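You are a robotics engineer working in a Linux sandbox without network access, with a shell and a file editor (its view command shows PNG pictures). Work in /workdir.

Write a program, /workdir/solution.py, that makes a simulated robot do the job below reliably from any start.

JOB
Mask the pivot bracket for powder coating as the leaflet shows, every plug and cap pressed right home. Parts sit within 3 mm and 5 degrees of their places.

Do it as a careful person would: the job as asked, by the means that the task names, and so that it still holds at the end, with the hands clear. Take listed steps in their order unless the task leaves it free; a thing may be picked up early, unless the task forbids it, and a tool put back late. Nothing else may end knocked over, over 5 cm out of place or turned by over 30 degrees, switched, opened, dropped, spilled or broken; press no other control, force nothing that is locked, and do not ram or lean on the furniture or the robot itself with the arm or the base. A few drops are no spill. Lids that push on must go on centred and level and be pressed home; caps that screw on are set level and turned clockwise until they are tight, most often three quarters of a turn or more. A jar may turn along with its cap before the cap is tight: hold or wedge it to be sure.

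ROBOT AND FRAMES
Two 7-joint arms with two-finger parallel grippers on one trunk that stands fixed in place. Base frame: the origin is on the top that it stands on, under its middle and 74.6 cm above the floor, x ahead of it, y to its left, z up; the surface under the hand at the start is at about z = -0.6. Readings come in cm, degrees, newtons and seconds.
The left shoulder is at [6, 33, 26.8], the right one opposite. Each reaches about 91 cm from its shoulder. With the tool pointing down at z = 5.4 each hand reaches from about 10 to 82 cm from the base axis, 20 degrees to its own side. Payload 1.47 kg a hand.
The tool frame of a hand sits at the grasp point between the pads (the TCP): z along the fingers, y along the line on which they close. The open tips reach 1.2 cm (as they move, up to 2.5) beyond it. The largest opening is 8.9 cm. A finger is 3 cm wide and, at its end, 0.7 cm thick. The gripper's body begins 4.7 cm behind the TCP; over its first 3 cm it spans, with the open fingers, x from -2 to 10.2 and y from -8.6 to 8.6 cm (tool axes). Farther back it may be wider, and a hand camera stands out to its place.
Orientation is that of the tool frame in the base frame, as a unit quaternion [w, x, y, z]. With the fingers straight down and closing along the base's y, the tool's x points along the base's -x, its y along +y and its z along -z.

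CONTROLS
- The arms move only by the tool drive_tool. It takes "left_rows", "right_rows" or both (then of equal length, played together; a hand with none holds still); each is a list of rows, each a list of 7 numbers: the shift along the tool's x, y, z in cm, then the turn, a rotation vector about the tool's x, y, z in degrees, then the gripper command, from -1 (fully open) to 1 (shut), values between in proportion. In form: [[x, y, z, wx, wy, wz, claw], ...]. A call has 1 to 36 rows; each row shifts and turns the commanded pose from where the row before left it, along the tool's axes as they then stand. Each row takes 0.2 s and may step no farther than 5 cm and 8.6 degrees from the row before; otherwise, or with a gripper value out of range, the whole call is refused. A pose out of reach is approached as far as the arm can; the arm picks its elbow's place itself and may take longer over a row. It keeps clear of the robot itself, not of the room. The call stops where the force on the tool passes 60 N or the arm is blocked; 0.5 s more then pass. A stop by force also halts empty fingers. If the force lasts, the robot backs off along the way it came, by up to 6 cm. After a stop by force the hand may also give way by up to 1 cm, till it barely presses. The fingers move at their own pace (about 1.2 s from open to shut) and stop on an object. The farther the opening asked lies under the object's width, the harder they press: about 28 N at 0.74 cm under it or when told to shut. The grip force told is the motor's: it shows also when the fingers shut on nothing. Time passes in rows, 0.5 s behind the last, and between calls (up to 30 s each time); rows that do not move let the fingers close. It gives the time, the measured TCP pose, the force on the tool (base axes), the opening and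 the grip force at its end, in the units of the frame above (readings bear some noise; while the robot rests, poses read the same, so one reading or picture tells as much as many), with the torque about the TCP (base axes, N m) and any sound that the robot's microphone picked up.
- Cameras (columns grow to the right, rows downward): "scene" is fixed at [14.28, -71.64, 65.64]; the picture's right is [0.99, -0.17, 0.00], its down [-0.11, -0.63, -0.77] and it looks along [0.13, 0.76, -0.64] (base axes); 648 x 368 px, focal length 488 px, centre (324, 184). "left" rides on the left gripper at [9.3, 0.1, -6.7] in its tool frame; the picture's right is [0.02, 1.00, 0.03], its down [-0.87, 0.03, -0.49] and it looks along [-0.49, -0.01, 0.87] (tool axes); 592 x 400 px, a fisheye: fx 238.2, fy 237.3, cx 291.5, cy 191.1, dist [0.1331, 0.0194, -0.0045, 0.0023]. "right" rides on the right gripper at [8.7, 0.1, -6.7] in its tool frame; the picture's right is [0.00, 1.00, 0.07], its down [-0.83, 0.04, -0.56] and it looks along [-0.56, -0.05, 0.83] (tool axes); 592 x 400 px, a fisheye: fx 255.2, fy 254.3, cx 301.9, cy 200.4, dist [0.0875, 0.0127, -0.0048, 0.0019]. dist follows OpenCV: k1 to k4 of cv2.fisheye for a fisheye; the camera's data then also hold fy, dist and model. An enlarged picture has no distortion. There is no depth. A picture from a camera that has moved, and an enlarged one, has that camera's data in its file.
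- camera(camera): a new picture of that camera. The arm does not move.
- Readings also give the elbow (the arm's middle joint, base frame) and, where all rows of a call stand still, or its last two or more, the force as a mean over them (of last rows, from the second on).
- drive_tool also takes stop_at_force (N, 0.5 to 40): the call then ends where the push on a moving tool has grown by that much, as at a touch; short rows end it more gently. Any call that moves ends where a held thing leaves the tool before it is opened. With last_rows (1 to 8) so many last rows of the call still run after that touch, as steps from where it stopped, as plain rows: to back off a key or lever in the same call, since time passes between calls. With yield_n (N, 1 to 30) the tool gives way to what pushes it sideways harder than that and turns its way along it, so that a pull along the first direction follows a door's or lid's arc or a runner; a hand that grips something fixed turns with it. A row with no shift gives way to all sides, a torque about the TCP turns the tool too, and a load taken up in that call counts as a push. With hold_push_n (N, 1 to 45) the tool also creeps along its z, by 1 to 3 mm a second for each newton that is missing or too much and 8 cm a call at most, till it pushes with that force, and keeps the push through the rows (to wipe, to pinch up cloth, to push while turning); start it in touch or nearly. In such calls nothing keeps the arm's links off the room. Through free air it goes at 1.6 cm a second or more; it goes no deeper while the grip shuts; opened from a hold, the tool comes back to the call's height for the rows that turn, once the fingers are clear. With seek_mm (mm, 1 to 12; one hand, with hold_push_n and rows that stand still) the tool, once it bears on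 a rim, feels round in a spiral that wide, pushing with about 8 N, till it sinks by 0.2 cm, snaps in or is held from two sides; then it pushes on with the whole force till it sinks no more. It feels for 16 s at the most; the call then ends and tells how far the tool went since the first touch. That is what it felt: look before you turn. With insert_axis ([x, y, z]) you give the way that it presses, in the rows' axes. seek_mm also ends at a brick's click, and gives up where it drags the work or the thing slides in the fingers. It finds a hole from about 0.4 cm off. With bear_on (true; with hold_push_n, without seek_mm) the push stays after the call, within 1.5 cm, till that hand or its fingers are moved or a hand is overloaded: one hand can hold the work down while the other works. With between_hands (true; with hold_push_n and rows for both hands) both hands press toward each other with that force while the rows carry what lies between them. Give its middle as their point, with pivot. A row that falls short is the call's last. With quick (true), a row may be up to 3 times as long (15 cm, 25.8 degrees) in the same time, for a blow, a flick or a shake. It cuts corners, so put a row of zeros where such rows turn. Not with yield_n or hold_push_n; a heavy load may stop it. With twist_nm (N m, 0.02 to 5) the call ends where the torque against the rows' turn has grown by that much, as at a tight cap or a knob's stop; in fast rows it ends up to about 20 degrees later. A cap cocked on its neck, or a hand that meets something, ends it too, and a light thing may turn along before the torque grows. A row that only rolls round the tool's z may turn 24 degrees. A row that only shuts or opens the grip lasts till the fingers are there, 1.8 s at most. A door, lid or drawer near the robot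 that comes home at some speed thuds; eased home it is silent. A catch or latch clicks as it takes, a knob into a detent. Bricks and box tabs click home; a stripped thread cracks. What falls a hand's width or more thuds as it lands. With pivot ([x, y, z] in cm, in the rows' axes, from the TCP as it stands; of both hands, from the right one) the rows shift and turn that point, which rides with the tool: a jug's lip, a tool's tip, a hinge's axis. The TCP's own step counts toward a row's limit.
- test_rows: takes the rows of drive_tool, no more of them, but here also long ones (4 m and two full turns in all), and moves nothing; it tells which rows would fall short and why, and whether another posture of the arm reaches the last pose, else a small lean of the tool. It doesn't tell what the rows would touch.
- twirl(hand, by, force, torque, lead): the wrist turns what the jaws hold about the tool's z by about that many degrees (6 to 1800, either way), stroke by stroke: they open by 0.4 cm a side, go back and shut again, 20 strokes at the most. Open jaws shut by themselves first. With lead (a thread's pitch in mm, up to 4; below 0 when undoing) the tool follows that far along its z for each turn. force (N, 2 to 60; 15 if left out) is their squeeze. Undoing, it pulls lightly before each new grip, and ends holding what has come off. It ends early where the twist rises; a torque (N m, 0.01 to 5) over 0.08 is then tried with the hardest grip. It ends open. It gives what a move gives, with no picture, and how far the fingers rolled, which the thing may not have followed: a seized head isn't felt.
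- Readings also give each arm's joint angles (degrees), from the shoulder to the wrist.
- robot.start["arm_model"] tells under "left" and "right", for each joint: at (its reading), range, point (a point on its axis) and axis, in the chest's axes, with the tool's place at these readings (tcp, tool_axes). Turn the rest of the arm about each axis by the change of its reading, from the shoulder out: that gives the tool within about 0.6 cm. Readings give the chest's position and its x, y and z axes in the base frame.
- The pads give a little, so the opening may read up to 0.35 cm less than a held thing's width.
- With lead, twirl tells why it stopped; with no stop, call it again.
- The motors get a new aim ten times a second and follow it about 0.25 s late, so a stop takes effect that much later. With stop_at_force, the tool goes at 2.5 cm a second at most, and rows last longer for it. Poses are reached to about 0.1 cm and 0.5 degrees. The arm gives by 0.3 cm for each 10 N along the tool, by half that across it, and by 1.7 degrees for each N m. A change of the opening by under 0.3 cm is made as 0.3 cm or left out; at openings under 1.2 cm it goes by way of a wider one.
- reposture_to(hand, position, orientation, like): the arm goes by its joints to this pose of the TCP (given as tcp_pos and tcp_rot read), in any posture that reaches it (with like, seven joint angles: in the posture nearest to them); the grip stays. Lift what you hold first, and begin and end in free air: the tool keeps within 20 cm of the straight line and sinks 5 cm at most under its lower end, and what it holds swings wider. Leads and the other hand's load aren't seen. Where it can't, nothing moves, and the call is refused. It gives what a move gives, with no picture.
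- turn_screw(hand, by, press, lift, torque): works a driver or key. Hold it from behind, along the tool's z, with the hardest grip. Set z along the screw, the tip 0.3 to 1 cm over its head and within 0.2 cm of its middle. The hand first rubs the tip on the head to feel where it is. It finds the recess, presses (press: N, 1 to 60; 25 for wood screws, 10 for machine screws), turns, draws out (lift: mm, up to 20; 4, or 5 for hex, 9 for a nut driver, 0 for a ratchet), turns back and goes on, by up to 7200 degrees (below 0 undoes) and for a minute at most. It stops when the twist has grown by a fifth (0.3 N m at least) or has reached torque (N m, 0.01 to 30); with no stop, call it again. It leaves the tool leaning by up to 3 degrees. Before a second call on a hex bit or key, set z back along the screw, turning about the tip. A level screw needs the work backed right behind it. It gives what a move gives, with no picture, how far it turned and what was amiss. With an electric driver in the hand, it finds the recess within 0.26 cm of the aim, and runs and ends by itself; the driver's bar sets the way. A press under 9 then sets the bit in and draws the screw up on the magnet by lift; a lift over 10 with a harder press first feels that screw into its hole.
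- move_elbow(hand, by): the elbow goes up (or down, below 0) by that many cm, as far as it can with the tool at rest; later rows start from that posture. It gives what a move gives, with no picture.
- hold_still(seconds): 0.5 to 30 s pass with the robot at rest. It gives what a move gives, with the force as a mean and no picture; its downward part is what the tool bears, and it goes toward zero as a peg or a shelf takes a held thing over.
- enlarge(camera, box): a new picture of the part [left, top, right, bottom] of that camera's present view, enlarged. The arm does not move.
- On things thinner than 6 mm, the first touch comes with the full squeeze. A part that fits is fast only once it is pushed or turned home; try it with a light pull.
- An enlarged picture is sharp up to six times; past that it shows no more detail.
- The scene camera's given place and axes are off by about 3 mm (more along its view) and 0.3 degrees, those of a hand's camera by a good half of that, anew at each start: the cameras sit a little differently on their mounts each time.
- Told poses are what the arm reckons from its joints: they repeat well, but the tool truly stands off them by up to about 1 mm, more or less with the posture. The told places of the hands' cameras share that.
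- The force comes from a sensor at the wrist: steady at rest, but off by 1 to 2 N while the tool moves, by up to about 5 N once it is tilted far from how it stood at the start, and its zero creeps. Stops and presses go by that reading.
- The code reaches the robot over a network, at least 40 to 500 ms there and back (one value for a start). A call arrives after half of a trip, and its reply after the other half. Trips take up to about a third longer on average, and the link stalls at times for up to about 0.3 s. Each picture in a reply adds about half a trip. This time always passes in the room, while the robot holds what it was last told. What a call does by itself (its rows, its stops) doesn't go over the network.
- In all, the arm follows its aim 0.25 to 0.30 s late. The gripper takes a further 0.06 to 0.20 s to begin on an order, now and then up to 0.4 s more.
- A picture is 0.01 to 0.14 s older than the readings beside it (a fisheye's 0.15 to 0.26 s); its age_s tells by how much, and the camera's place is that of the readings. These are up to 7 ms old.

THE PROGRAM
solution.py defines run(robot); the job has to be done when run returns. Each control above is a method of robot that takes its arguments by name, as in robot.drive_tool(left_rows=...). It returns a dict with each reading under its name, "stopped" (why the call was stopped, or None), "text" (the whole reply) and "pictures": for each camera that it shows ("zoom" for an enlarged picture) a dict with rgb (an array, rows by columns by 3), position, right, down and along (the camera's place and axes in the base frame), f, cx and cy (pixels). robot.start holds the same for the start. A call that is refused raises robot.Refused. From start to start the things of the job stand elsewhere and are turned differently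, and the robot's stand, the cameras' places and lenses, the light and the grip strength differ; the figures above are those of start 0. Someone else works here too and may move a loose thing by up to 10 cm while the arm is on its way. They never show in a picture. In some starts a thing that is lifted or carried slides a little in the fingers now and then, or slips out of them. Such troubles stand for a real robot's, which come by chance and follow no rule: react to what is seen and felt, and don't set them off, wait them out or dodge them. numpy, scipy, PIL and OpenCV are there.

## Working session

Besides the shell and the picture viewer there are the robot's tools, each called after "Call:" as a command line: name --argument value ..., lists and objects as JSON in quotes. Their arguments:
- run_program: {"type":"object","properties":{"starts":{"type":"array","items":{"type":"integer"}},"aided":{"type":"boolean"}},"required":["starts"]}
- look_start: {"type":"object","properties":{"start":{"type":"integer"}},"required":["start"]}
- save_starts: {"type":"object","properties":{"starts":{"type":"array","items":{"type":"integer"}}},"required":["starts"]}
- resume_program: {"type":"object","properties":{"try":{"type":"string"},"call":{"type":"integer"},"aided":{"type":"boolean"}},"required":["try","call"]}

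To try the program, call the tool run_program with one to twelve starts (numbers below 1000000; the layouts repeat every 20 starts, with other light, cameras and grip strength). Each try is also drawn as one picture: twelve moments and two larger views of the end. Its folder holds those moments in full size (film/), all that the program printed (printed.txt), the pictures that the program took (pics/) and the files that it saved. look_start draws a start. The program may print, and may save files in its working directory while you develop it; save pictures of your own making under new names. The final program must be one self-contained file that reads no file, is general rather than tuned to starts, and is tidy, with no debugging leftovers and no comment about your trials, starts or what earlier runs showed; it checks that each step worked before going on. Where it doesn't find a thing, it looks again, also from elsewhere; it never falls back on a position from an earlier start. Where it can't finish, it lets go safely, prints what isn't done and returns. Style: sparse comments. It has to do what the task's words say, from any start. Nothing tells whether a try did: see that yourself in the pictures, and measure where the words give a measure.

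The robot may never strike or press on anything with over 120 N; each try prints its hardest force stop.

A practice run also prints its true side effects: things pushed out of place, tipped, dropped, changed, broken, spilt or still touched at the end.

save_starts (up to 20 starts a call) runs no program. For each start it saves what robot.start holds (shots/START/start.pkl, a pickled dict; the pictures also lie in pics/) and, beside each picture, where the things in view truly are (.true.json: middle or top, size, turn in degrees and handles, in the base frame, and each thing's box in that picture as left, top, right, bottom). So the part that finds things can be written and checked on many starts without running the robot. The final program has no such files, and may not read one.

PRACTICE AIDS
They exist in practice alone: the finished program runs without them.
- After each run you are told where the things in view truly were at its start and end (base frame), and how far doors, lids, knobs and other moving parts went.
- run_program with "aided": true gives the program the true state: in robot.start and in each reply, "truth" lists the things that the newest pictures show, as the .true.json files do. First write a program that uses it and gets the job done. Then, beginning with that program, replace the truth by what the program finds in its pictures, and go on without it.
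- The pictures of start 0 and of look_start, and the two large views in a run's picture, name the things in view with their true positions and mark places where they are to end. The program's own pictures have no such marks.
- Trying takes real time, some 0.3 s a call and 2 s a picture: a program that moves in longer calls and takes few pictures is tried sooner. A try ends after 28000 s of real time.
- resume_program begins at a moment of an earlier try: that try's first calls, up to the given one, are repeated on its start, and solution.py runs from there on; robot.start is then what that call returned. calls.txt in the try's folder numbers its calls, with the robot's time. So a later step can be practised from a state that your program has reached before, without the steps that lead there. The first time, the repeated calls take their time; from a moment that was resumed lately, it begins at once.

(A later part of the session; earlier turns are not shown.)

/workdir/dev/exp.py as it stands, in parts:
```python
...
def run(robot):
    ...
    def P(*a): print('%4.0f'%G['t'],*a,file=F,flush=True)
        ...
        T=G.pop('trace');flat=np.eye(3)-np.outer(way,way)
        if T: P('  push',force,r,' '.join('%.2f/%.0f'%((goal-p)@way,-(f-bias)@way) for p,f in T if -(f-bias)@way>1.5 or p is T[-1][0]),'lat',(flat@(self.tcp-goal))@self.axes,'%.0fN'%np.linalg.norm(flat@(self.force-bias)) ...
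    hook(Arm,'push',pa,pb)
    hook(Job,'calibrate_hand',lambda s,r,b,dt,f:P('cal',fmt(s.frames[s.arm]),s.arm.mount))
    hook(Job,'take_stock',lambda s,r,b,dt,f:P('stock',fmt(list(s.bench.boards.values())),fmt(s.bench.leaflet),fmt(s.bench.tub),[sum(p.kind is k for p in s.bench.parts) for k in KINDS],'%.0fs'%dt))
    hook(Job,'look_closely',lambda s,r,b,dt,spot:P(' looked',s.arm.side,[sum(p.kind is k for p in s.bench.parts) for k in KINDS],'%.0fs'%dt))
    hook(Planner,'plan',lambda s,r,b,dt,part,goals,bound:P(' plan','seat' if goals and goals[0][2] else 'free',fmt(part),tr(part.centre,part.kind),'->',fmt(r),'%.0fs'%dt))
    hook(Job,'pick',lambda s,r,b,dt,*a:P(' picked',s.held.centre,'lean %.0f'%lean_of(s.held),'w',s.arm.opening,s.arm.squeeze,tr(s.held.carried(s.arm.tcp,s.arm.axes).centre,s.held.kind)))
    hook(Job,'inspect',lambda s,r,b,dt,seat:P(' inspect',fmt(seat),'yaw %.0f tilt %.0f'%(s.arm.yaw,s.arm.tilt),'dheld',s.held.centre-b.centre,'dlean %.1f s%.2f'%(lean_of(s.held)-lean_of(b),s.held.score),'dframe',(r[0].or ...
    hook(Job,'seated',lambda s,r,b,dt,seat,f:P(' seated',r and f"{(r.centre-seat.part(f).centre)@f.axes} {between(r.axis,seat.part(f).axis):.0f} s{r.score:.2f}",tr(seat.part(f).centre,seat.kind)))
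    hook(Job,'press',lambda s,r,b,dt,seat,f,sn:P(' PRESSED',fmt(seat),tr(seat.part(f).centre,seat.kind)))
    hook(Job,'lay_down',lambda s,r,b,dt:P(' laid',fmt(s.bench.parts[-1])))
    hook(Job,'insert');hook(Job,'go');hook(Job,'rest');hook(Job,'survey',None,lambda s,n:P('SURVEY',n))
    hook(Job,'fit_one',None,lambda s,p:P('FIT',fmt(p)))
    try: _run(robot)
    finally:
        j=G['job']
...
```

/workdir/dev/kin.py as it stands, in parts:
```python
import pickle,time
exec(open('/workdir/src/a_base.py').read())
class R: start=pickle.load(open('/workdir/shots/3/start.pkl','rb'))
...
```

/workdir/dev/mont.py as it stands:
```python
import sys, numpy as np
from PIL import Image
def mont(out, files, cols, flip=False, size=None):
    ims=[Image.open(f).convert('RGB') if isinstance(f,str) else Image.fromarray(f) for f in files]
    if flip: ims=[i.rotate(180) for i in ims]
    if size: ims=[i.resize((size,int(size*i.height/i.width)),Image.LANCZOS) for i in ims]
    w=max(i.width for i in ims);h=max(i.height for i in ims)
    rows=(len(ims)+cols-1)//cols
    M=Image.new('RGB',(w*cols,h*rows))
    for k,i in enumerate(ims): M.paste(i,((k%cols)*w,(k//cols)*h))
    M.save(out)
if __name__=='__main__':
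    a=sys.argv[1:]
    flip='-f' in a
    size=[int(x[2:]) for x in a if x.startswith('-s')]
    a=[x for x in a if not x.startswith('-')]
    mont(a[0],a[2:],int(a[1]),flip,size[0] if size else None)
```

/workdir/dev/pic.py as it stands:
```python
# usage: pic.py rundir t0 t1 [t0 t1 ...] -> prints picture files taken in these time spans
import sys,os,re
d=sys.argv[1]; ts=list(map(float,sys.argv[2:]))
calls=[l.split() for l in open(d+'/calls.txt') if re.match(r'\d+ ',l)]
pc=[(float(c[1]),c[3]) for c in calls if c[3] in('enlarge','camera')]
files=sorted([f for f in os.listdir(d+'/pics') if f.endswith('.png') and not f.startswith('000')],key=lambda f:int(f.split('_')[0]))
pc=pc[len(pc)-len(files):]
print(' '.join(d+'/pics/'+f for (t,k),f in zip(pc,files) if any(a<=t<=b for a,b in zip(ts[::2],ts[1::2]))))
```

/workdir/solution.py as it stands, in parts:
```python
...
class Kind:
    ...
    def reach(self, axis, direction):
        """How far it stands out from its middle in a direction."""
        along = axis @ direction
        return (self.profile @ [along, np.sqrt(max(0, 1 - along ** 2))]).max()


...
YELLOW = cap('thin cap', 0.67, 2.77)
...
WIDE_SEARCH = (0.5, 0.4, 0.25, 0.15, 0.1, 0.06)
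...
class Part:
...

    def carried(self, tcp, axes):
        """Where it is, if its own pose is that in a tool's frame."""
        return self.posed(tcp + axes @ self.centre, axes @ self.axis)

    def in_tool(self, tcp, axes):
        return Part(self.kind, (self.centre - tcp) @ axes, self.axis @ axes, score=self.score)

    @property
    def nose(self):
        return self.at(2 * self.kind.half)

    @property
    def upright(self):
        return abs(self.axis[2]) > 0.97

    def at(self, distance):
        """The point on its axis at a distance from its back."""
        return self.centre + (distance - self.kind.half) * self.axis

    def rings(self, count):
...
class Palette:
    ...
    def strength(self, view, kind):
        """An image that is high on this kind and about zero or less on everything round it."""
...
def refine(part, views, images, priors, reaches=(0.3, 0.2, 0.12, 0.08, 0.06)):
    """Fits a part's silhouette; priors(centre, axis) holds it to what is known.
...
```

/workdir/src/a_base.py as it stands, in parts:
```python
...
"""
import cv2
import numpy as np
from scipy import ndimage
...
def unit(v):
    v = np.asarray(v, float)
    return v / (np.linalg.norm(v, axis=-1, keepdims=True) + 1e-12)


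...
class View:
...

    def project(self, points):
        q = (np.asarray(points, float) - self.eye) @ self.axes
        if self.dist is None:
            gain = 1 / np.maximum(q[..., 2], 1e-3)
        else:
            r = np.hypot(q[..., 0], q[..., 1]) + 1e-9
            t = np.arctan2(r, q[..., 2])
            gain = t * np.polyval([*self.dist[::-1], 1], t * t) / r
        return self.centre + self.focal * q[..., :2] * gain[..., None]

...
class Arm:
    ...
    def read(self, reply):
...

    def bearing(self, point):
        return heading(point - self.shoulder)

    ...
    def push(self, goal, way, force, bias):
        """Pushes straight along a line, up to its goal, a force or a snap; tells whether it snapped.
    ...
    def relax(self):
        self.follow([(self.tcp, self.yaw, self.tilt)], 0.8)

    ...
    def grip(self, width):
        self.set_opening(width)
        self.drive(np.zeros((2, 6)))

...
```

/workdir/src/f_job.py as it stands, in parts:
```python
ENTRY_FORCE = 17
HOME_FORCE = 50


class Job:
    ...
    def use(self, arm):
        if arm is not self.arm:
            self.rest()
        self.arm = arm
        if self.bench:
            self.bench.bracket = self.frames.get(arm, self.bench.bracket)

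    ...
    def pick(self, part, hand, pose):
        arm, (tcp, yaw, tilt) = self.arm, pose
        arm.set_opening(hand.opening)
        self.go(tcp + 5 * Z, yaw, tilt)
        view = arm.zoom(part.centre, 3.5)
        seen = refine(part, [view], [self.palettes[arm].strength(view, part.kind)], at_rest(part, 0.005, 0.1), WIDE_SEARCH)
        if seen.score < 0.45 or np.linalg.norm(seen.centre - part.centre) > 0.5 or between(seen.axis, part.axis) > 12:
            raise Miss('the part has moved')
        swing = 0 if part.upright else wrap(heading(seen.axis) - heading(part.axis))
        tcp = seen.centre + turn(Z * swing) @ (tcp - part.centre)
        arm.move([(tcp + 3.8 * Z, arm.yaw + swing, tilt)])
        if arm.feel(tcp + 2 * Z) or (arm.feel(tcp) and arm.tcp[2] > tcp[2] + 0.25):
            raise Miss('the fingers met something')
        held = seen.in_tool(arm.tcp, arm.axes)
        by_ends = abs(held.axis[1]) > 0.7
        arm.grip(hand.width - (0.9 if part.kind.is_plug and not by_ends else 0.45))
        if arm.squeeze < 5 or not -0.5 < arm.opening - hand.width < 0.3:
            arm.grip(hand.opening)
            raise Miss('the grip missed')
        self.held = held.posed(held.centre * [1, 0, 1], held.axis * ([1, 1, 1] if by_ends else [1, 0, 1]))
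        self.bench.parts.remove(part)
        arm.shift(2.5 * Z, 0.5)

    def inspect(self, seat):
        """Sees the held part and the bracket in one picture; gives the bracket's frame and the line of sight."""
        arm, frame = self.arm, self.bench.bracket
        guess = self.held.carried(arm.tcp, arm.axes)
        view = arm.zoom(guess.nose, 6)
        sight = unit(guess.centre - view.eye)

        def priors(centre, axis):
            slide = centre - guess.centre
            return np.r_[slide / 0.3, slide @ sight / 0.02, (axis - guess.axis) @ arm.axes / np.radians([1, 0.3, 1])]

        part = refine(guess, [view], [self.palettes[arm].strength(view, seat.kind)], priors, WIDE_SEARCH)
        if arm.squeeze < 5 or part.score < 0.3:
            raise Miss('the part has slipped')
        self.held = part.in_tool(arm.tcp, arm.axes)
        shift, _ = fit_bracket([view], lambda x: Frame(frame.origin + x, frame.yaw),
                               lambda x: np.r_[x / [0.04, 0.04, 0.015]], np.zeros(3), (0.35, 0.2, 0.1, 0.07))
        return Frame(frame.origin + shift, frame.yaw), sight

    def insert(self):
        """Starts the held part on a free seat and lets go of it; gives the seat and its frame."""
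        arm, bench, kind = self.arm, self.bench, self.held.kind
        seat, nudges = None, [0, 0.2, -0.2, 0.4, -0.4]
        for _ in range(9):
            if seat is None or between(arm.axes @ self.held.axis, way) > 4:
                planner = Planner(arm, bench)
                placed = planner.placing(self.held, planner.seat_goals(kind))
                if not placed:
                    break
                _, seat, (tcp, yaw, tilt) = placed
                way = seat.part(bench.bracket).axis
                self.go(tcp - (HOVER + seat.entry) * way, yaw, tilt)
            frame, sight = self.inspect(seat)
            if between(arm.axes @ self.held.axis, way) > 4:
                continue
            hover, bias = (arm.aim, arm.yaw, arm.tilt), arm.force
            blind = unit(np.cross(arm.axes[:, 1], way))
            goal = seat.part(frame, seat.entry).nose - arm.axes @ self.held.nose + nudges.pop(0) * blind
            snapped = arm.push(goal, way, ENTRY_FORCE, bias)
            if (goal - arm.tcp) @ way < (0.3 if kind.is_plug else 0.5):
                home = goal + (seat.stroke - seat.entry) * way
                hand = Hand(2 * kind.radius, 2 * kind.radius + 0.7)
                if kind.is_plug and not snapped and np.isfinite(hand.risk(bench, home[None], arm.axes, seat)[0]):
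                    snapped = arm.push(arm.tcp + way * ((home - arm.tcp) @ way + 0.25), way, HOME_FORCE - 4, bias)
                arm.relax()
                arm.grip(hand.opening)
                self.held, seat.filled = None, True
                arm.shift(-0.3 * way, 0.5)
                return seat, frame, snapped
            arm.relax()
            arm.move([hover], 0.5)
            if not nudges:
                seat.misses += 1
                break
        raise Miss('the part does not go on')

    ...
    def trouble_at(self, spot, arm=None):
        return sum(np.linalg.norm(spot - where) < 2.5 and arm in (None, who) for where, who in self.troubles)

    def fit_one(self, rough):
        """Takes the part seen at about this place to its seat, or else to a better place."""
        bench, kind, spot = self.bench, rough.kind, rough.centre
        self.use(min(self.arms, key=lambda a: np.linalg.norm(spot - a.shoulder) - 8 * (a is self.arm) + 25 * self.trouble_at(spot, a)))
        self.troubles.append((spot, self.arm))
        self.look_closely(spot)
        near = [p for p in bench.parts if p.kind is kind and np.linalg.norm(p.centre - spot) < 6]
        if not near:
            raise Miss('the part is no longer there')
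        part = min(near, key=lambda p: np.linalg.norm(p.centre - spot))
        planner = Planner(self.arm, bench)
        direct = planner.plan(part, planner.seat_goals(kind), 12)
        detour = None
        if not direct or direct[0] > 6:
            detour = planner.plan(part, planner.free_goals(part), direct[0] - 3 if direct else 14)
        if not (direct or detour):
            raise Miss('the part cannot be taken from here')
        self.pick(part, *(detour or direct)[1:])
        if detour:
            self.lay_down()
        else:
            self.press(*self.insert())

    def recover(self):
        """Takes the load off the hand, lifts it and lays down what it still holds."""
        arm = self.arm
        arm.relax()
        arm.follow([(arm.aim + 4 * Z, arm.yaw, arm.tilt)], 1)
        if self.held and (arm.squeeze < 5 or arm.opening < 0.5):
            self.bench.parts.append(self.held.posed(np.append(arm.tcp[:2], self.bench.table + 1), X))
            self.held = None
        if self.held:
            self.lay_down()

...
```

View /tmp/m.png

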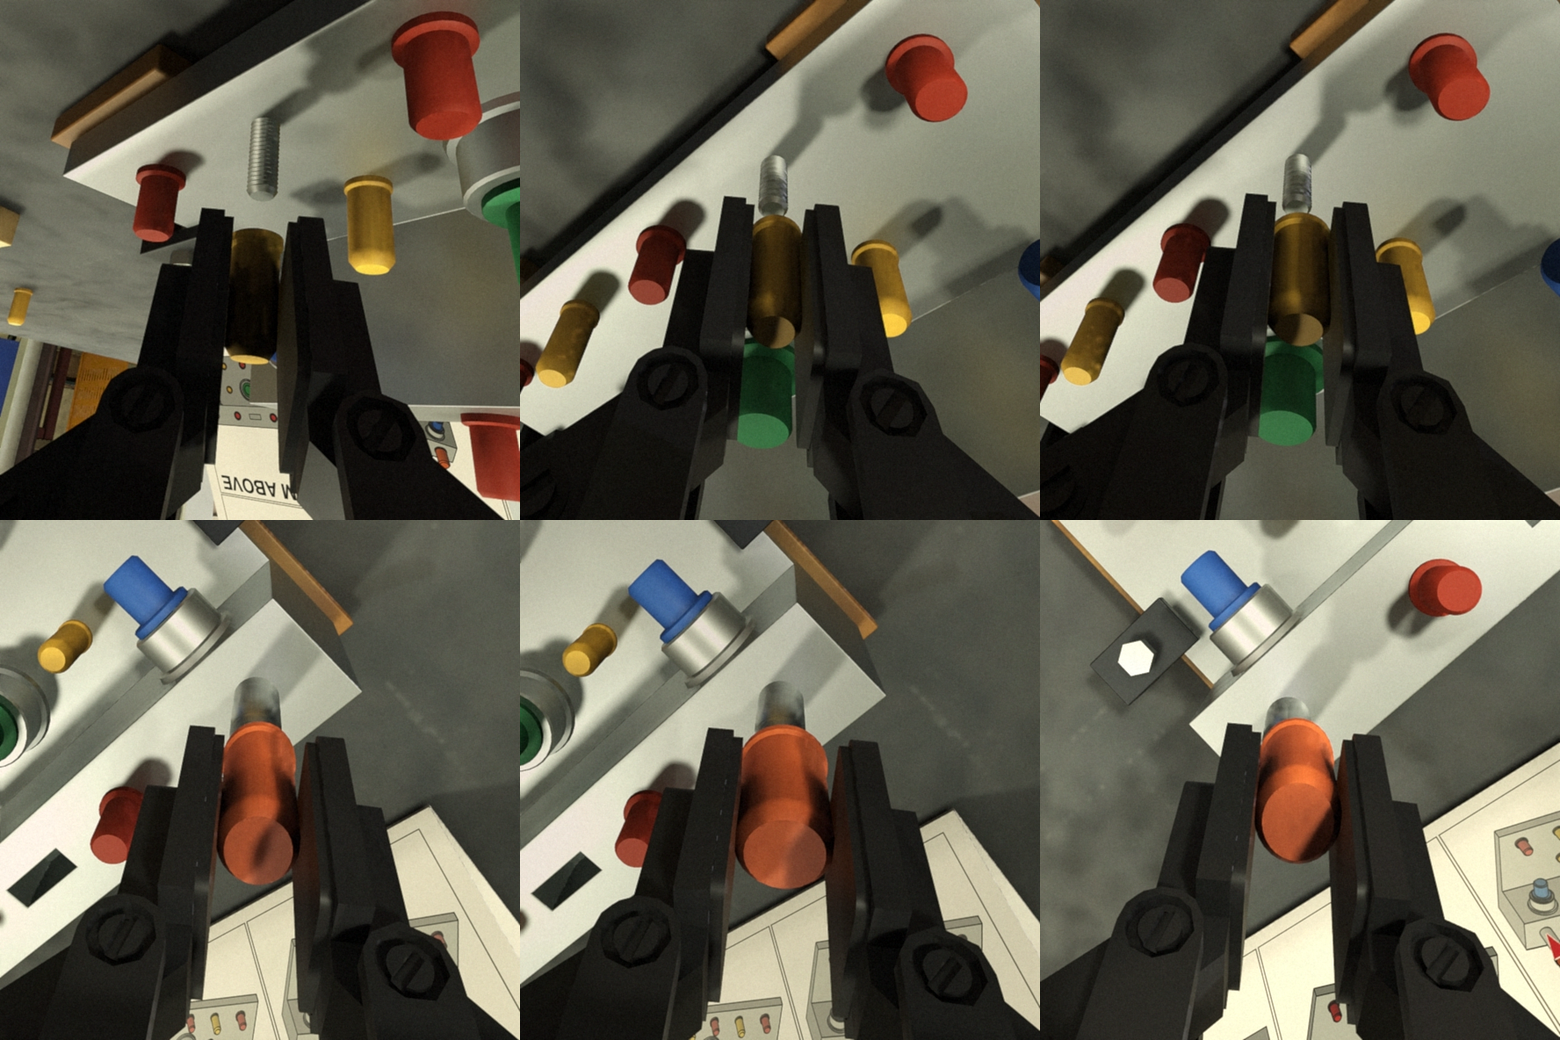

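```bash
cd /workdir && python3 - <<'EOF'
import re
def sub(f,a,b):
    s=open(f).read(); assert s.count(a)==1,(f,a,s.count(a)); open(f,'w').write(s.replace(a,b))
A='src/a_base.py';J='src/f_job.py'
sub(A,'import cv2\n','import copy\n\nimport cv2\n')
sub(A,'''    def project(self, points):
''','''    def squashed(self, share):
        """This view for a thing that the fingers squeeze to a share of its width."""
        view, y = copy.copy(self), self.tool[:, 1]
        view.eye = self.eye + y * ((self.eye - self.tcp) @ y) * (1 / share - 1)
        view.axes = (np.eye(3) - (1 - share) * np.outer(y, y)) @ self.axes
        return view

    def project(self, points):
''')
sub(A,'''    def bearing(self, point):''','''    @property
    def holding(self):
        return self.squeeze > 2 and self.opening > 0.5

    def bearing(self, point):''')
sub(J,'''        arm.grip(hand.width - (0.9 if part.kind.is_plug and not by_ends else 0.45))
        if arm.squeeze < 5 or not -0.5 < arm.opening - hand.width < 0.3:''','''        arm.grip(hand.width - (0.45 if by_ends or part.kind is YELLOW else 0.9 if part.kind.is_plug else 0.6))
        if not arm.holding or not -0.55 < arm.opening - hand.width < 0.3:''')
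sub(J,'''    def inspect(self, seat):''','''    def inspect(self, seat, taken):''')
sub(J,'''(axis - guess.axis) @ arm.axes / np.radians([1, 0.3, 1])]

        part = refine(guess, [view], [self.palettes[arm].strength(view, seat.kind)], priors, WIDE_SEARCH)
        if arm.squeeze < 5 or part.score < 0.3:''','''(axis @ arm.axes - taken.axis) / np.radians([1, 0.3, 1])]

        squashed = view if seat.kind.is_plug else view.squashed(np.clip(arm.opening / 2 / seat.kind.radius, 0.5, 1))
        part = refine(guess, [squashed], [self.palettes[arm].strength(view, seat.kind)], priors, WIDE_SEARCH)
        if not arm.holding or part.score < 0.3:''')
sub(J,'''        arm, bench, kind = self.arm, self.bench, self.held.kind
        seat, nudges = None, [0, 0.2, -0.2, 0.4, -0.4]
        for _ in range(9):''','''        arm, bench, taken, kind = self.arm, self.bench, self.held, self.held.kind
        seat, nudges = None, list(NUDGES)
        for _ in range(len(NUDGES) + 4):''')
sub(J,'self.inspect(seat)','self.inspect(seat, taken)')
sub(J,'''            blind = unit(np.cross(arm.axes[:, 1], way))
            goal = seat.part(frame, seat.entry).nose - arm.axes @ self.held.nose + nudges.pop(0) * blind
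            snapped = arm.push(goal, way, ENTRY_FORCE, bias)
            if (goal - arm.tcp) @ way < (0.3 if kind.is_plug else 0.5):''','''            nudge = np.dot(nudges.pop(0), [unit(np.cross(arm.axes[:, 1], way)), arm.axes[:, 1]])
            goal = seat.part(frame, seat.entry).nose - arm.axes @ self.held.nose + nudge
            snapped = arm.push(goal, way, ENTRY_FORCE, bias)
            short = (goal - arm.tcp) @ way
            if short < (0.3 if kind.is_plug else 0.5):''')
sub(J,'''                return seat, frame, snapped
            arm.relax()
''','''                return seat, frame, snapped
            if sight @ way > 0.4 and not kind.is_plug:
                # The touch tells what one picture can't: how far from the camera the cap is held.
                self.held.centre += sight @ arm.axes * np.clip((short - seat.entry) / (sight @ way), -0.25, 0.25)
            arm.relax()
''')
sub(J,'''HOME_FORCE = 50
''','''HOME_FORCE = 50
NUDGES = [(0, 0), (0, 0), (0.17, 0), (-0.17, 0), (0, 0.15), (0, -0.15), (0.34, 0), (-0.34, 0)]
''')
sub(J,'''(arm.squeeze < 5 or arm.opening < 0.5)''','not arm.holding')
sub(J,'''        self.use(min(self.arms, key=lambda a: np.linalg.norm(spot - a.shoulder) - 8 * (a is self.arm) + 25 * self.trouble_at(spot, a)))
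''','''        reach = {arm: np.linalg.norm(spot - arm.shoulder) for arm in self.arms}
        self.use(min(self.arms, key=lambda a: (reach[a] > 72, reach[a] - 8 * (a is self.arm) + 25 * self.trouble_at(spot, a))))
''')
sub('dev/exp.py',"lambda s,r,b,dt,seat:P(' inspect'","lambda s,r,b,dt,seat,tk:P(' inspect'")
sub('dev/exp.py',"lambda s,seat:s.held)","lambda s,seat,tk:s.held)")
EOF
cat > dev/sub.py <<'EOF'
def sub(f,a,b):
    s=open(f).read(); assert s.count(a)==1,(f,a,s.count(a)); open(f,'w').write(s.replace(a,b))
A,B,C,D,E,J=['src/'+n+'.py' for n in 'a_base b_scene c_parts d_bench e_plan f_job'.split()];EXP='dev/exp.py'
EOF
cat > dev/sum.py <<'EOF'
import sys,glob,re
for f in sorted(glob.glob('runs/%s_start*/out.txt'%sys.argv[1]),key=lambda f:int(re.search(r'start(\d+)',f)[1])):
    L=open(f).read().split('\n');print('==',f)
    seq='';n=0
    for l in L:
        if ' FIT ' in l: seq+=' '+re.search(r'<(\w)',l)[1]
        elif ' inspect <' in l: seq+='i'
        elif ' laid' in l: seq+='L'
        elif 'PRESSED' in l: seq+='+'
        elif 'MISS' in l: seq+='!'
        elif 'SURVEY' in l: seq+=' S'
    print(seq)
    for l in L:
        if 'MISS' in l or 'END' in l or ('   !' in l and "['heard: snap']  F" not in l): print(re.sub(r'(\.\d\d)\d+',r'\1',l)[:int(sys.argv[2]) if len(sys.argv)>2 else 130])
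EOF
cat src/*.py dev/exp.py > solution.py
```

```text
(no output)
```

Call:
run_program --starts '[4,0,2,7]' --aided true

```text
start 4: the program ran to its end; ended at 851 s after 835 calls; force stops 0; side effects: none; picture: runs/015_start4/film.png
truly, at the start (base frame, cm): medium masking plug middle [26.9, 12.2, 2.1], turned 5.0 degrees; medium masking plug middle [27.3, 6.7, 2.1], turned 157.0 degrees; large masking plug middle [35.9, 30.5, 1.5], turned -144.0 degrees; small masking plug middle [21.0, 17.2, 2.1], turned -145.0 degrees; small masking plug middle [21.4, 11.8, 2.1], turned 66.0 degrees; small masking plug middle [21.8, 6.3, 2.1], turned 80.0 degrees; small masking plug middle [15.5, 16.8, 2.1], turned -60.0 degrees; small masking plug middle [15.9, 11.4, 2.1], turned -175.0 degrees; thin masking cap middle [28.6, -41.7, 3.0], turned -31.0 degrees; thin masking cap middle [42.6, -42.6, 0.5], turned -147.0 degrees; thin masking cap middle [24.8, -41.2, 3.0], turned -176.0 degrees; thin masking cap middle [20.7, -48.2, 3.0], turned -46.0 degrees; wide masking cap middle [27.9, -37.5, 3.3], turned -39.0 degrees; wide masking cap middle [22.6, -37.4, 3.3], turned 9.0 degrees; leaflet middle [60.9, -21.6, 13.1], turned -94.0 degrees; plug board middle [21.4, 11.8, 0.8], turned -86.0 degrees
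truly, at the end (base frame, cm): medium masking plug middle [37.6, -20.5, 6.1], turned -88.0 degrees; medium masking plug middle [36.9, -1.3, 6.1], turned 92.0 degrees; large masking plug middle [36.1, -11.0, 4.5], turned 125.0 degrees; small masking plug middle [31.2, -1.1, 2.7], turned -144.0 degrees; small masking plug middle [31.9, -21.1, 2.7], turned 51.0 degrees; small masking plug middle [31.2, -11.2, 2.7], turned 79.0 degrees; small masking plug middle [41.5, -15.2, 8.7], turned -120.0 degrees; small masking plug middle [41.2, -6.3, 8.7], turned -175.0 degrees; thin masking cap middle [36.3, -16.0, 3.6], turned 44.0 degrees; thin masking cap middle [31.5, -16.2, 3.6], turned -167.0 degrees; thin masking cap middle [35.9, -6.0, 3.6], turned -42.0 degrees; thin masking cap middle [31.2, -6.2, 3.6], turned 28.0 degrees; wide masking cap middle [41.8, -21.2, 9.9], turned 6.0 degrees; wide masking cap middle [40.9, -0.3, 9.9], turned 25.0 degrees; peg board middle [25.9, -42.5, 1.3], turned -101.0 degrees; leaflet middle [60.9, -21.6, 13.1], turned -94.0 degrees

start 0: the program ran to its end; ended at 1688 s after 1290 calls; force stops 1, the hardest at 67 N; side effects: none; picture: runs/015_start0/film.png
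truly, at the start (base frame, cm): medium masking plug middle [30.1, 33.5, 1.7], turned 82.0 degrees; medium masking plug middle [33.2, 29.0, 1.7], turned 137.0 degrees; large masking plug middle [40.1, 40.7, 1.1], turned 110.0 degrees; small masking plug middle [22.5, 35.0, 1.7], turned -147.0 degrees; small masking plug middle [25.6, 30.5, 1.7], turned 156.0 degrees; small masking plug middle [28.7, 25.9, 1.7], turned -22.0 degrees; small masking plug middle [17.9, 31.9, 1.7], turned 41.0 degrees; small masking plug middle [21.0, 27.4, 1.7], turned -6.0 degrees; thin masking cap middle [30.6, -23.7, 2.6], turned -138.0 degrees; thin masking cap middle [30.9, -29.2, 1.9], turned 174.0 degrees; thin masking cap middle [24.3, -28.7, 2.6], turned -19.0 degrees; thin masking cap middle [26.9, -31.5, 2.6], turned 11.0 degrees; wide masking cap middle [29.0, -18.7, 2.9], turned -9.0 degrees; wide masking cap middle [20.5, -24.3, 2.2], turned -49.0 degrees; leaflet middle [60.2, 1.0, 12.7], turned -81.0 degrees; plug board middle [25.6, 30.5, 0.3], turned -56.0 degrees
truly, at the end (base frame, cm): medium masking plug middle [37.7, -8.2, 5.6], turned -87.0 degrees; medium masking plug middle [36.7, 11.0, 5.6], turned 93.0 degrees; large masking plug middle [36.1, 1.3, 4.1], turned 5.0 degrees; small masking plug middle [31.6, 8.4, 2.6], turned -170.0 degrees; small masking plug middle [31.1, 1.1, 2.3], turned 171.0 degrees; small masking plug middle [32.0, -8.9, 2.3], turned -52.0 degrees; small masking plug middle [41.1, 6.1, 8.3], turned -36.0 degrees; small masking plug middle [31.0, 11.1, 2.4], turned 55.0 degrees; thin masking cap middle [35.8, 6.3, 3.3], turned -51.0 degrees; thin masking cap middle [31.5, -3.9, 3.2], turned 145.0 degrees; thin masking cap middle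 [31.0, 6.1, 3.2], turned -8.0 degrees; thin masking cap middle [36.3, -3.7, 3.2], turned 131.0 degrees; wide masking cap middle [41.8, -8.9, 9.5], turned 23.0 degrees; wide masking cap middle [40.8, 12.1, 9.5], turned -132.0 degrees; plug board middle [25.6, 30.5, 0.3], turned -56.0 degrees; peg board middle [26.4, -26.4, 0.8], turned -70.0 degrees
Not done: a side port has no medium plug pressed home.
Not done: a hole has no small plug pressed home.

start 2: the program ran to its end; ended at 1233 s after 1101 calls; force stops 0; side effects: none; picture: runs/015_start2/film.png
truly, at the start (base frame, cm): medium masking plug middle [40.8, 27.5, 1.9], turned 128.0 degrees; medium masking plug middle [46.5, 15.1, 0.7], turned 106.0 degrees; large masking plug middle [54.1, 26.9, 1.3], turned -19.0 degrees; small masking plug middle [35.0, 32.7, 1.9], turned 58.0 degrees; small masking plug middle [35.3, 27.2, 1.9], turned -13.0 degrees; small masking plug middle [35.6, 21.7, 1.9], turned -176.0 degrees; small masking plug middle [39.0, 39.9, 0.4], turned 88.0 degrees; small masking plug middle [29.8, 26.8, 1.9], turned 97.0 degrees; thin masking cap middle [26.9, -35.5, 2.1], turned -109.0 degrees; thin masking cap middle [30.6, -39.5, 2.1], turned 162.0 degrees; thin masking cap middle [22.7, -31.2, 2.8], turned 96.0 degrees; thin masking cap middle [20.5, -37.4, 2.1], turned 47.0 degrees; wide masking cap middle [29.1, -30.5, 2.4], turned 22.0 degrees; wide masking cap middle [26.9, -27.1, 3.1], turned -109.0 degrees; leaflet middle [58.0, -14.5, 12.9], turned -100.0 degrees; plug board middle [35.3, 27.2, 0.5], turned -86.0 degrees
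truly, at the end (base frame, cm): medium masking plug middle [37.5, 8.0, 5.8], turned 89.0 degrees; medium masking plug middle [37.1, -11.2, 5.8], turned 89.0 degrees; large masking plug middle [42.2, 52.1, 1.0], turned -66.0 degrees; small masking plug middle [31.8, 8.5, 2.5], turned -17.0 degrees; small masking plug middle [31.4, -11.5, 2.5], turned -74.0 degrees; small masking plug middle [31.2, -1.5, 2.5], turned 141.0 degrees; small masking plug middle [41.3, -6.2, 8.5], turned -161.0 degrees; small masking plug middle [41.5, 2.8, 8.5], turned 52.0 degrees; thin masking cap middle [31.5, 3.5, 3.4], turned -170.0 degrees; thin masking cap middle [36.1, -6.6, 3.5], turned 155.0 degrees; thin masking cap middle [36.3, 3.4, 3.4], turned -21.0 degrees; thin masking cap middle [31.3, -6.5, 3.4], turned 146.0 degrees; wide masking cap middle [41.2, -12.2, 9.7], turned 141.0 degrees; wide masking cap middle [41.6, 8.8, 9.7], turned -93.0 degrees; peg board middle [26.7, -33.3, 1.0], turned -100.0 degrees; plug board middle [35.3, 27.2, 0.5], turned -87.0 degrees
Not done: a middle bore has no large plug pressed home.

start 7: the program ran to its end; ended at 955 s after 837 calls; force stops 1, the hardest at 60 N; side effects: none; picture: runs/015_start7/film.png
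truly, at the start (base frame, cm): medium masking plug middle [25.6, 13.5, 1.5], turned 0.0 degrees; medium masking plug middle [24.9, 8.0, 1.5], turned 59.0 degrees; large masking plug middle [30.8, 21.1, 0.9], turned -136.0 degrees; small masking plug middle [20.8, 19.6, 1.5], turned -179.0 degrees; small masking plug middle [20.1, 14.2, 1.5], turned -175.0 degrees; small masking plug middle [19.4, 8.7, 1.5], turned 172.0 degrees; small masking plug middle [23.4, 35.0, 0.1], turned 90.0 degrees; small masking plug middle [14.6, 14.8, 1.5], turned -155.0 degrees; thin masking cap middle [42.1, -37.9, 2.4], turned -7.0 degrees; thin masking cap middle [43.4, -43.0, 2.4], turned 13.0 degrees; thin masking cap middle [35.0, -39.0, 1.7], turned 121.0 degrees; thin masking cap middle [35.4, -43.9, 1.7], turned 38.0 degrees; wide masking cap middle [41.5, -28.8, 2.7], turned 14.0 degrees; wide masking cap middle [34.7, -32.0, 2.7], turned 175.0 degrees; peg board middle [38.9, -36.7, 0.7], turned -77.0 degrees; plug board middle [20.1, 14.2, 0.2], turned -97.0 degrees
truly, at the end (base frame, cm): medium masking plug middle [40.6, 2.2, 5.5], turned -80.0 degrees; medium masking plug middle [43.9, -16.8, 5.5], turned -82.0 degrees; large masking plug middle [41.1, -7.5, 3.9], turned 140.0 degrees; small masking plug middle [34.9, 1.6, 2.1], turned -134.0 degrees; small masking plug middle [36.2, -8.3, 2.1], turned -175.0 degrees; small masking plug middle [38.3, -18.1, 2.1], turned 172.0 degrees; small masking plug middle [47.0, -11.0, 8.1], turned -144.0 degrees; small masking plug middle [45.5, -2.2, 8.1], turned -80.0 degrees; thin masking cap middle [40.3, -2.6, 3.0], turned 113.0 degrees; thin masking cap middle [42.0, -12.4, 3.0], turned 104.0 degrees; thin masking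 cap middle [37.3, -13.2, 3.0], turned 144.0 degrees; thin masking cap middle [35.6, -3.4, 3.0], turned 154.0 degrees; wide masking cap middle [44.5, 3.7, 9.3], turned 73.0 degrees; wide masking cap middle [48.0, -16.9, 9.3], turned -165.0 degrees; peg board middle [38.8, -36.7, 0.7], turned -76.0 degrees; offcuts tub middle [56.0, 50.2, 3.9], turned -104.0 degrees
```

```bash
cd /workdir && python3 dev/sum.py 015 150
```

```text
== runs/015_start0/out.txt
 mi+ mi! S mi!! S m! m! S m! S m! m! li+ si+ si+ si! si+ s! si+ S s! s! s! s! s! s! s! s! s! s! S s! S s! S ti+ ti+ ti+ tL ti+ wi+ wi+
 204 MISS in press : the part is not on its seat | [32.8  -8.45 10.93] -176.93 0 [  17.3   17.8   41.6  120.6  -16.    47.  -108.2] 2.29 0.2 ['press']
 308    ! [] stopped in row 3 (right hand): the force on the tool passed its limit at 67 N (the reading F [-1.4  0.5 -0.4]
 313 MISS in press : the part stands -1.9 mm proud | [32.94 -8.4   6.91] 183.81 0 [ -65.3    8.6  105.9  149.8  -14.8   33.4 -130.5] 0.0 22.4 ['press'
 317 MISS in press : the part is not on its seat | [32.93 -8.5  10.91] 182.78 0 [ -75.1   18.7  116.6  147.2  -24.4   44.2 -121.8] 0.0 22.7 ['press']
 387 MISS in fit_one : the part is no longer there | [37.16 -5.36 18.15] 97.58 -5 [ -0.1  -6.7  42.6 130.    0.5  57.5 -55.8] 3.01 0.1 ['fit_one']
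 401 MISS in fit_one : the part is no longer there | [36.86 10.09 18.14] -93.30 -5 [ -6.9 -15.   43.6 135.9   7.1  58.2 -61.5] 3.04 0.1 ['fit_one']
 446 MISS in fit_one : the part is no longer there | [ 37.28 -10.89  18.66] -112.10 -5 [ 32.9  19.1  26.6 101.1 -14.   65.5 -47.3] 3.04 0.1 ['fit_one'
 507 MISS in fit_one : the part is no longer there | [34.09 14.29 18.04] 145.87 -5 [ 37.   19.9  27.6 101.8 -16.3  61.9 -74.6] 3.04 0.2 ['fit_one']
 517 MISS in fit_one : the part is no longer there | [35.6  -6.1  17.99] 127.51 -5 [ 15.3 -10.9  28.5 135.7   0.1  54.3 -84. ] 3.04 0.1 ['fit_one']
 763 MISS in press : the part is not on its seat | [30.82 10.99  9.97] -131.46 0 [ 11.8 -16.1  31.  155.   13.3  39.4 -99.8] 2.0 0.1 ['press']
 840 MISS in fit_one : the part is no longer there | [ 19.63 -19.89  18.64] 95.00 -5 [  7.9 -69.2  33.5 164.3  26.3  83.6 -77.7] 3.04 0.1 ['fit_one']
 957 MISS in fit_one : the part is no longer there | [ 28.55 -15.32  16.74] 92.18 -5 [  5.7 -35.9  33.8 154.   16.7  61.1 -67. ] 3.04 0.1 ['fit_one']
 973 MISS in fit_one : the part cannot be taken from here | [30.86  5.82 18.41] -103.99 -5 [-15.1 -29.5  59.7 137.9  23.6  62.6 -75.1] 3.01 0.0 ['fit_
 984 MISS in fit_one : the part is no longer there | [43.93  2.59 17.05] -96.07 -5 [ -7.5  13.1  50.8 115.6 -16.4  60.  -44.5] 3.01 0.0 ['fit_one']
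 994 MISS in fit_one : the part is no longer there | [47.18  8.64 16.14] -87.89 -5 [-10.4  10.9  44.6 118.1 -13.7  57.8 -46.4] 3.01 0.1 ['fit_one']
1010 MISS in fit_one : the part cannot be taken from here | [29.63 11.11 18.26] 118.46 -5 [ 39.1  11.7  25.9 111.   -9.9  62.  -48.9] 3.04 0.0 ['fit_o
1026 MISS in fit_one : the part cannot be taken from here | [31.04  5.74 18.45] -103.92 -5 [-11.1 -25.6  56.5 137.6  19.2  61.4 -71.5] 3.01 0.0 ['fit_
1042 MISS in fit_one : the part is no longer there | [43.13  8.77 16.86] 105.30 -5 [ 56.6  22.4  -7.8  97.2  -1.4  63.5 -55.4] 3.04 0.1 ['fit_one']
1051 MISS in fit_one : the part cannot be taken from here | [29.85 11.33 18.23] 118.38 -5 [ 59.4  11.2   4.2 110.3  -5.5  61.8 -52.2] 3.04 0.0 ['fit_o
1072 MISS in fit_one : the part cannot be taken from here | [30.98  5.78 18.43] -103.97 -5 [ -3.5 -22.2  50.  138.2  14.4  59.9 -67.4] 3.01 0.0 ['fit_
1083 MISS in fit_one : the part is no longer there | [44.14  2.92 17.07] -95.67 -5 [  6.7  10.3  35.  115.7 -11.7  59.4 -47.9] 3.01 0.0 ['fit_one']
1144 MISS in fit_one : the part is no longer there | [ 18.17 -20.41  18.51] 125.14 -5 [   9.2  -79.3   34.7  167.2   28.8   88.1 -108.6] 2.95 0.1 ['fi
1186 MISS in fit_one : the part is no longer there | [ 27.55 -21.65  18.85] -126.20 -5 [ 60.2  27.   12.2  87.4  -9.9  69.1 -50.7] 3.04 0.1 ['fit_one'
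1688 END 12 (<F [36.01  1.36  1.86] 3.1> <F [36.09  1.3   1.78] 2.8>) cpu 186
== runs/015_start2/out.txt
 mi+ mi+ l! lL lL lL lL lL lL lL lL lL si+ si+ si+ si+ si+ ti+ ti+ t!L ti+ tL ti+ wi+ wL wi+
 216    ! ['heard: thud'] stopped in row 11 (left hand): the held thing left the tool; the commanded pose is now the F [ 0.3 -0.2 -0.1]
 216 MISS in go : stopped in row 11 (left hand): the held thing left the tool; the commanded pose is now the measured one | [45.17 12.76 19.5 ] -127.5
 915 MISS in insert : the part does not go on | [ 27.2  -34.67   6.81] 73.42 -30 [-129.3   22.8  144.7  165.7  -42.7   61.6  -23.3] 1.08 10.2 ['insert
1233 END 13 (<F [36.18 -1.6   1.93] -1.0> <F [36.21 -1.58  1.98] -1.0>) cpu 71
== runs/015_start4/out.txt
 mi+ mi+ li+ si+ si+ si+ si+ si+ ti+ ti+ tii+ tL tii+ wi+ wi+
 851 END 14 (<F [ 36.24 -11.07   2.27] 2.4> <F [ 36.18 -10.93   2.23] 2.4>) cpu 53
== runs/015_start7/out.txt
 mi+ mi+ li+ si+ si+ si+ si+ si+ ti+ ti+ ti+ ti+ wi+ w!L wi+
 476    ! ['heard: snap'] stopped in row 2 (left hand): the force on the tool passed its limit at 60 N (the readings F [ 0.6 -0.5  0. ]
 880 MISS in inspect : the part has slipped | [ 47.95 -16.85  14.58] 134.99 -0.01 [-110.2   -3.7  130.7  128.5    4.    49.4 -116.9] 1.92 15.6 ['inspe
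 955 END 14 (<F [41.28 -7.55  1.64] 9.8> <F [41.13 -7.48  1.63] 9.7>) cpu 57
```

```bash
cd /workdir && f=runs/015_start0/out.txt; awk '($1>90&&$1<206)||($1>290&&$1<320)||($1>715&&$1<765)' $f | cut -c1-260; python3 dev/mont.py /tmp/m.png 4 -s400 $(python3 dev/pic.py runs/015_start0 180 204.5 315 317.5 745 763.5) $(python3 dev/pic.py runs/015_start7 860 880.5)
```

```text
 107  picked [-1.71  0.    2.35] lean -60 w 1.51 18.5 true-est [ 0.14  0.12 -0.01] tilt 0
 112  inspect <side port [1.1 9.6]> yaw -177 tilt -30 dheld [0.01 0.1  0.01] dlean 0.1 s0.37 dframe [ 0.01  0.02 -0.  ] w 1.57 18.4 true-est [ 0.03 -0.14  0.05] tilt 90
 120   push 17 False 0.41/2 0.29/8 -0.03/10 lat [0.01 0.02 0.02] 1N
 126    ! ['heard: snap']  F [-26.6  -4.1  -7.8]
 126   push 46 True 0.69/17 0.48/20 0.35/25 0.23/33 -0.18/27 lat [-0.01  0.05 -0.03] 8N
 133  seated [ 0.1  -0.05  0.  ] 1 s0.89 true-est [ 0.11 -0.02 -0.06] tilt 90
 142   push 12 False 0.33/6 0.31/13 lat [-0.   -0.01  0.04] 4N
 144  PRESSED <side port [1.1 9.6]> true-est [ 0.11 -0.02 -0.06] tilt 90
 144 FIT <medium plug [29.99 33.53  1.76] tilt 0 h 132 s0.79>
 151  looked left [1, 1, 5, 4, 2] 2s
 151  plan seat <medium plug [30.01 33.62  1.76] tilt 0 h 39 s0.85> true-est [ 0.09 -0.12 -0.06] tilt 0 -> (2.32 <H 1.6 2.5> ([29.69 34.78  4.4 ] 285 60)) 0s
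 170  picked [-1.72  0.    2.38] lean -60 w 1.57 18.3 true-est [ 0.15  0.12 -0.07] tilt 0
 177  inspect <side port [ 1.1 -9.6]> yaw -177 tilt -30 dheld [0.07 0.02 0.08] dlean 0.0 s0.47 dframe [-0.04 -0.06 -0.01] w 1.6 18.3 true-est [ 0.15  0.06 -0.07] tilt 90
 189   push 17 False 0.72/4 0.71/9 0.67/12 0.31/12 0.22/17 0.17/19 lat [-0.19  0.   -0.33] 8N
 198   push 46 False 0.86/22 0.71/25 0.70/31 0.70/36 0.69/40 0.67/44 0.67/47 lat [-0.13  0.1  -0.26] 8N
 204  seated None true-est [-0.96 19.23 -0.09] tilt 90
 204 MISS in press : the part is not on its seat | [32.8  -8.45 10.93] -176.93218302809584 0 [  17.3   17.8   41.6  120.6  -16.    47.  -108.2] 2.29 0.2 ['press']
 308    ! [] stopped in row 3 (right hand): the force on the tool passed its limit at 67 N (the reading F [-1.4  0.5 -0.4]
 308   push 50 False 0.41/6 0.40/14 0.34/15 0.32/28 0.30/25 0.31/49 0.29/33 0.32/1 lat [ 0.02 -0.13 -0.29] 0N
 310   push 12 False 0.33/10 0.32/13 lat [-0.   -0.02  0.01] 1N
 313 MISS in press : the part stands -1.9 mm proud | [32.94 -8.4   6.91] 183.81284695117202 0 [ -65.3    8.6  105.9  149.8  -14.8   33.4 -130.5] 0.0 22.4 ['press']
 317  seated None true-est [0.04 0.03 0.02] tilt 90
 317 MISS in press : the part is not on its seat | [32.93 -8.5  10.91] 182.78784091141026 0 [ -75.1   18.7  116.6  147.2  -24.4   44.2 -121.8] 0.0 22.7 ['press']
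 718  looked left [0, 0, 5, 5, 0] 1s
 718  plan seat <small plug [22.32 35.09  1.76] tilt 0 h 80 s0.90> true-est [ 0.18 -0.09 -0.06] tilt 0 -> (0.56 <H 1.3 2.2> ([22.62 35.61  4.35] 240 20)) 1s
 733  picked [-0.34  0.    2.64] lean -20 w 1.28 21.0 true-est [ 0.01 -0.04 -0.07] tilt 0
 737  inspect <hole [-4.6 10. ]> yaw -90 tilt 20 dheld [ 0.05 -0.    0.05] dlean -0.3 s0.66 dframe [0.07 0.01 0.03] w 1.28 21.7 true-est [ 0.17 -0.04 -0.05] tilt 0
 746   push 17 False 0.43/2 0.31/7 0.22/13 -0.02/13 lat [-0.02  0.   -0.01] 1N
 753   push 46 False 0.66/19 0.53/22 0.35/27 0.22/34 0.03/9 lat [-0.02  0.08 -0.01] 2N
 763  seated None true-est [ 0.63 -2.03  0.34] tilt 96
 763 MISS in press : the part is not on its seat | [30.82 10.99  9.97] -131.46960900222132 0 [ 11.8 -16.1  31.  155.   13.3  39.4 -99.8] 2.0 0.1 ['press']
```

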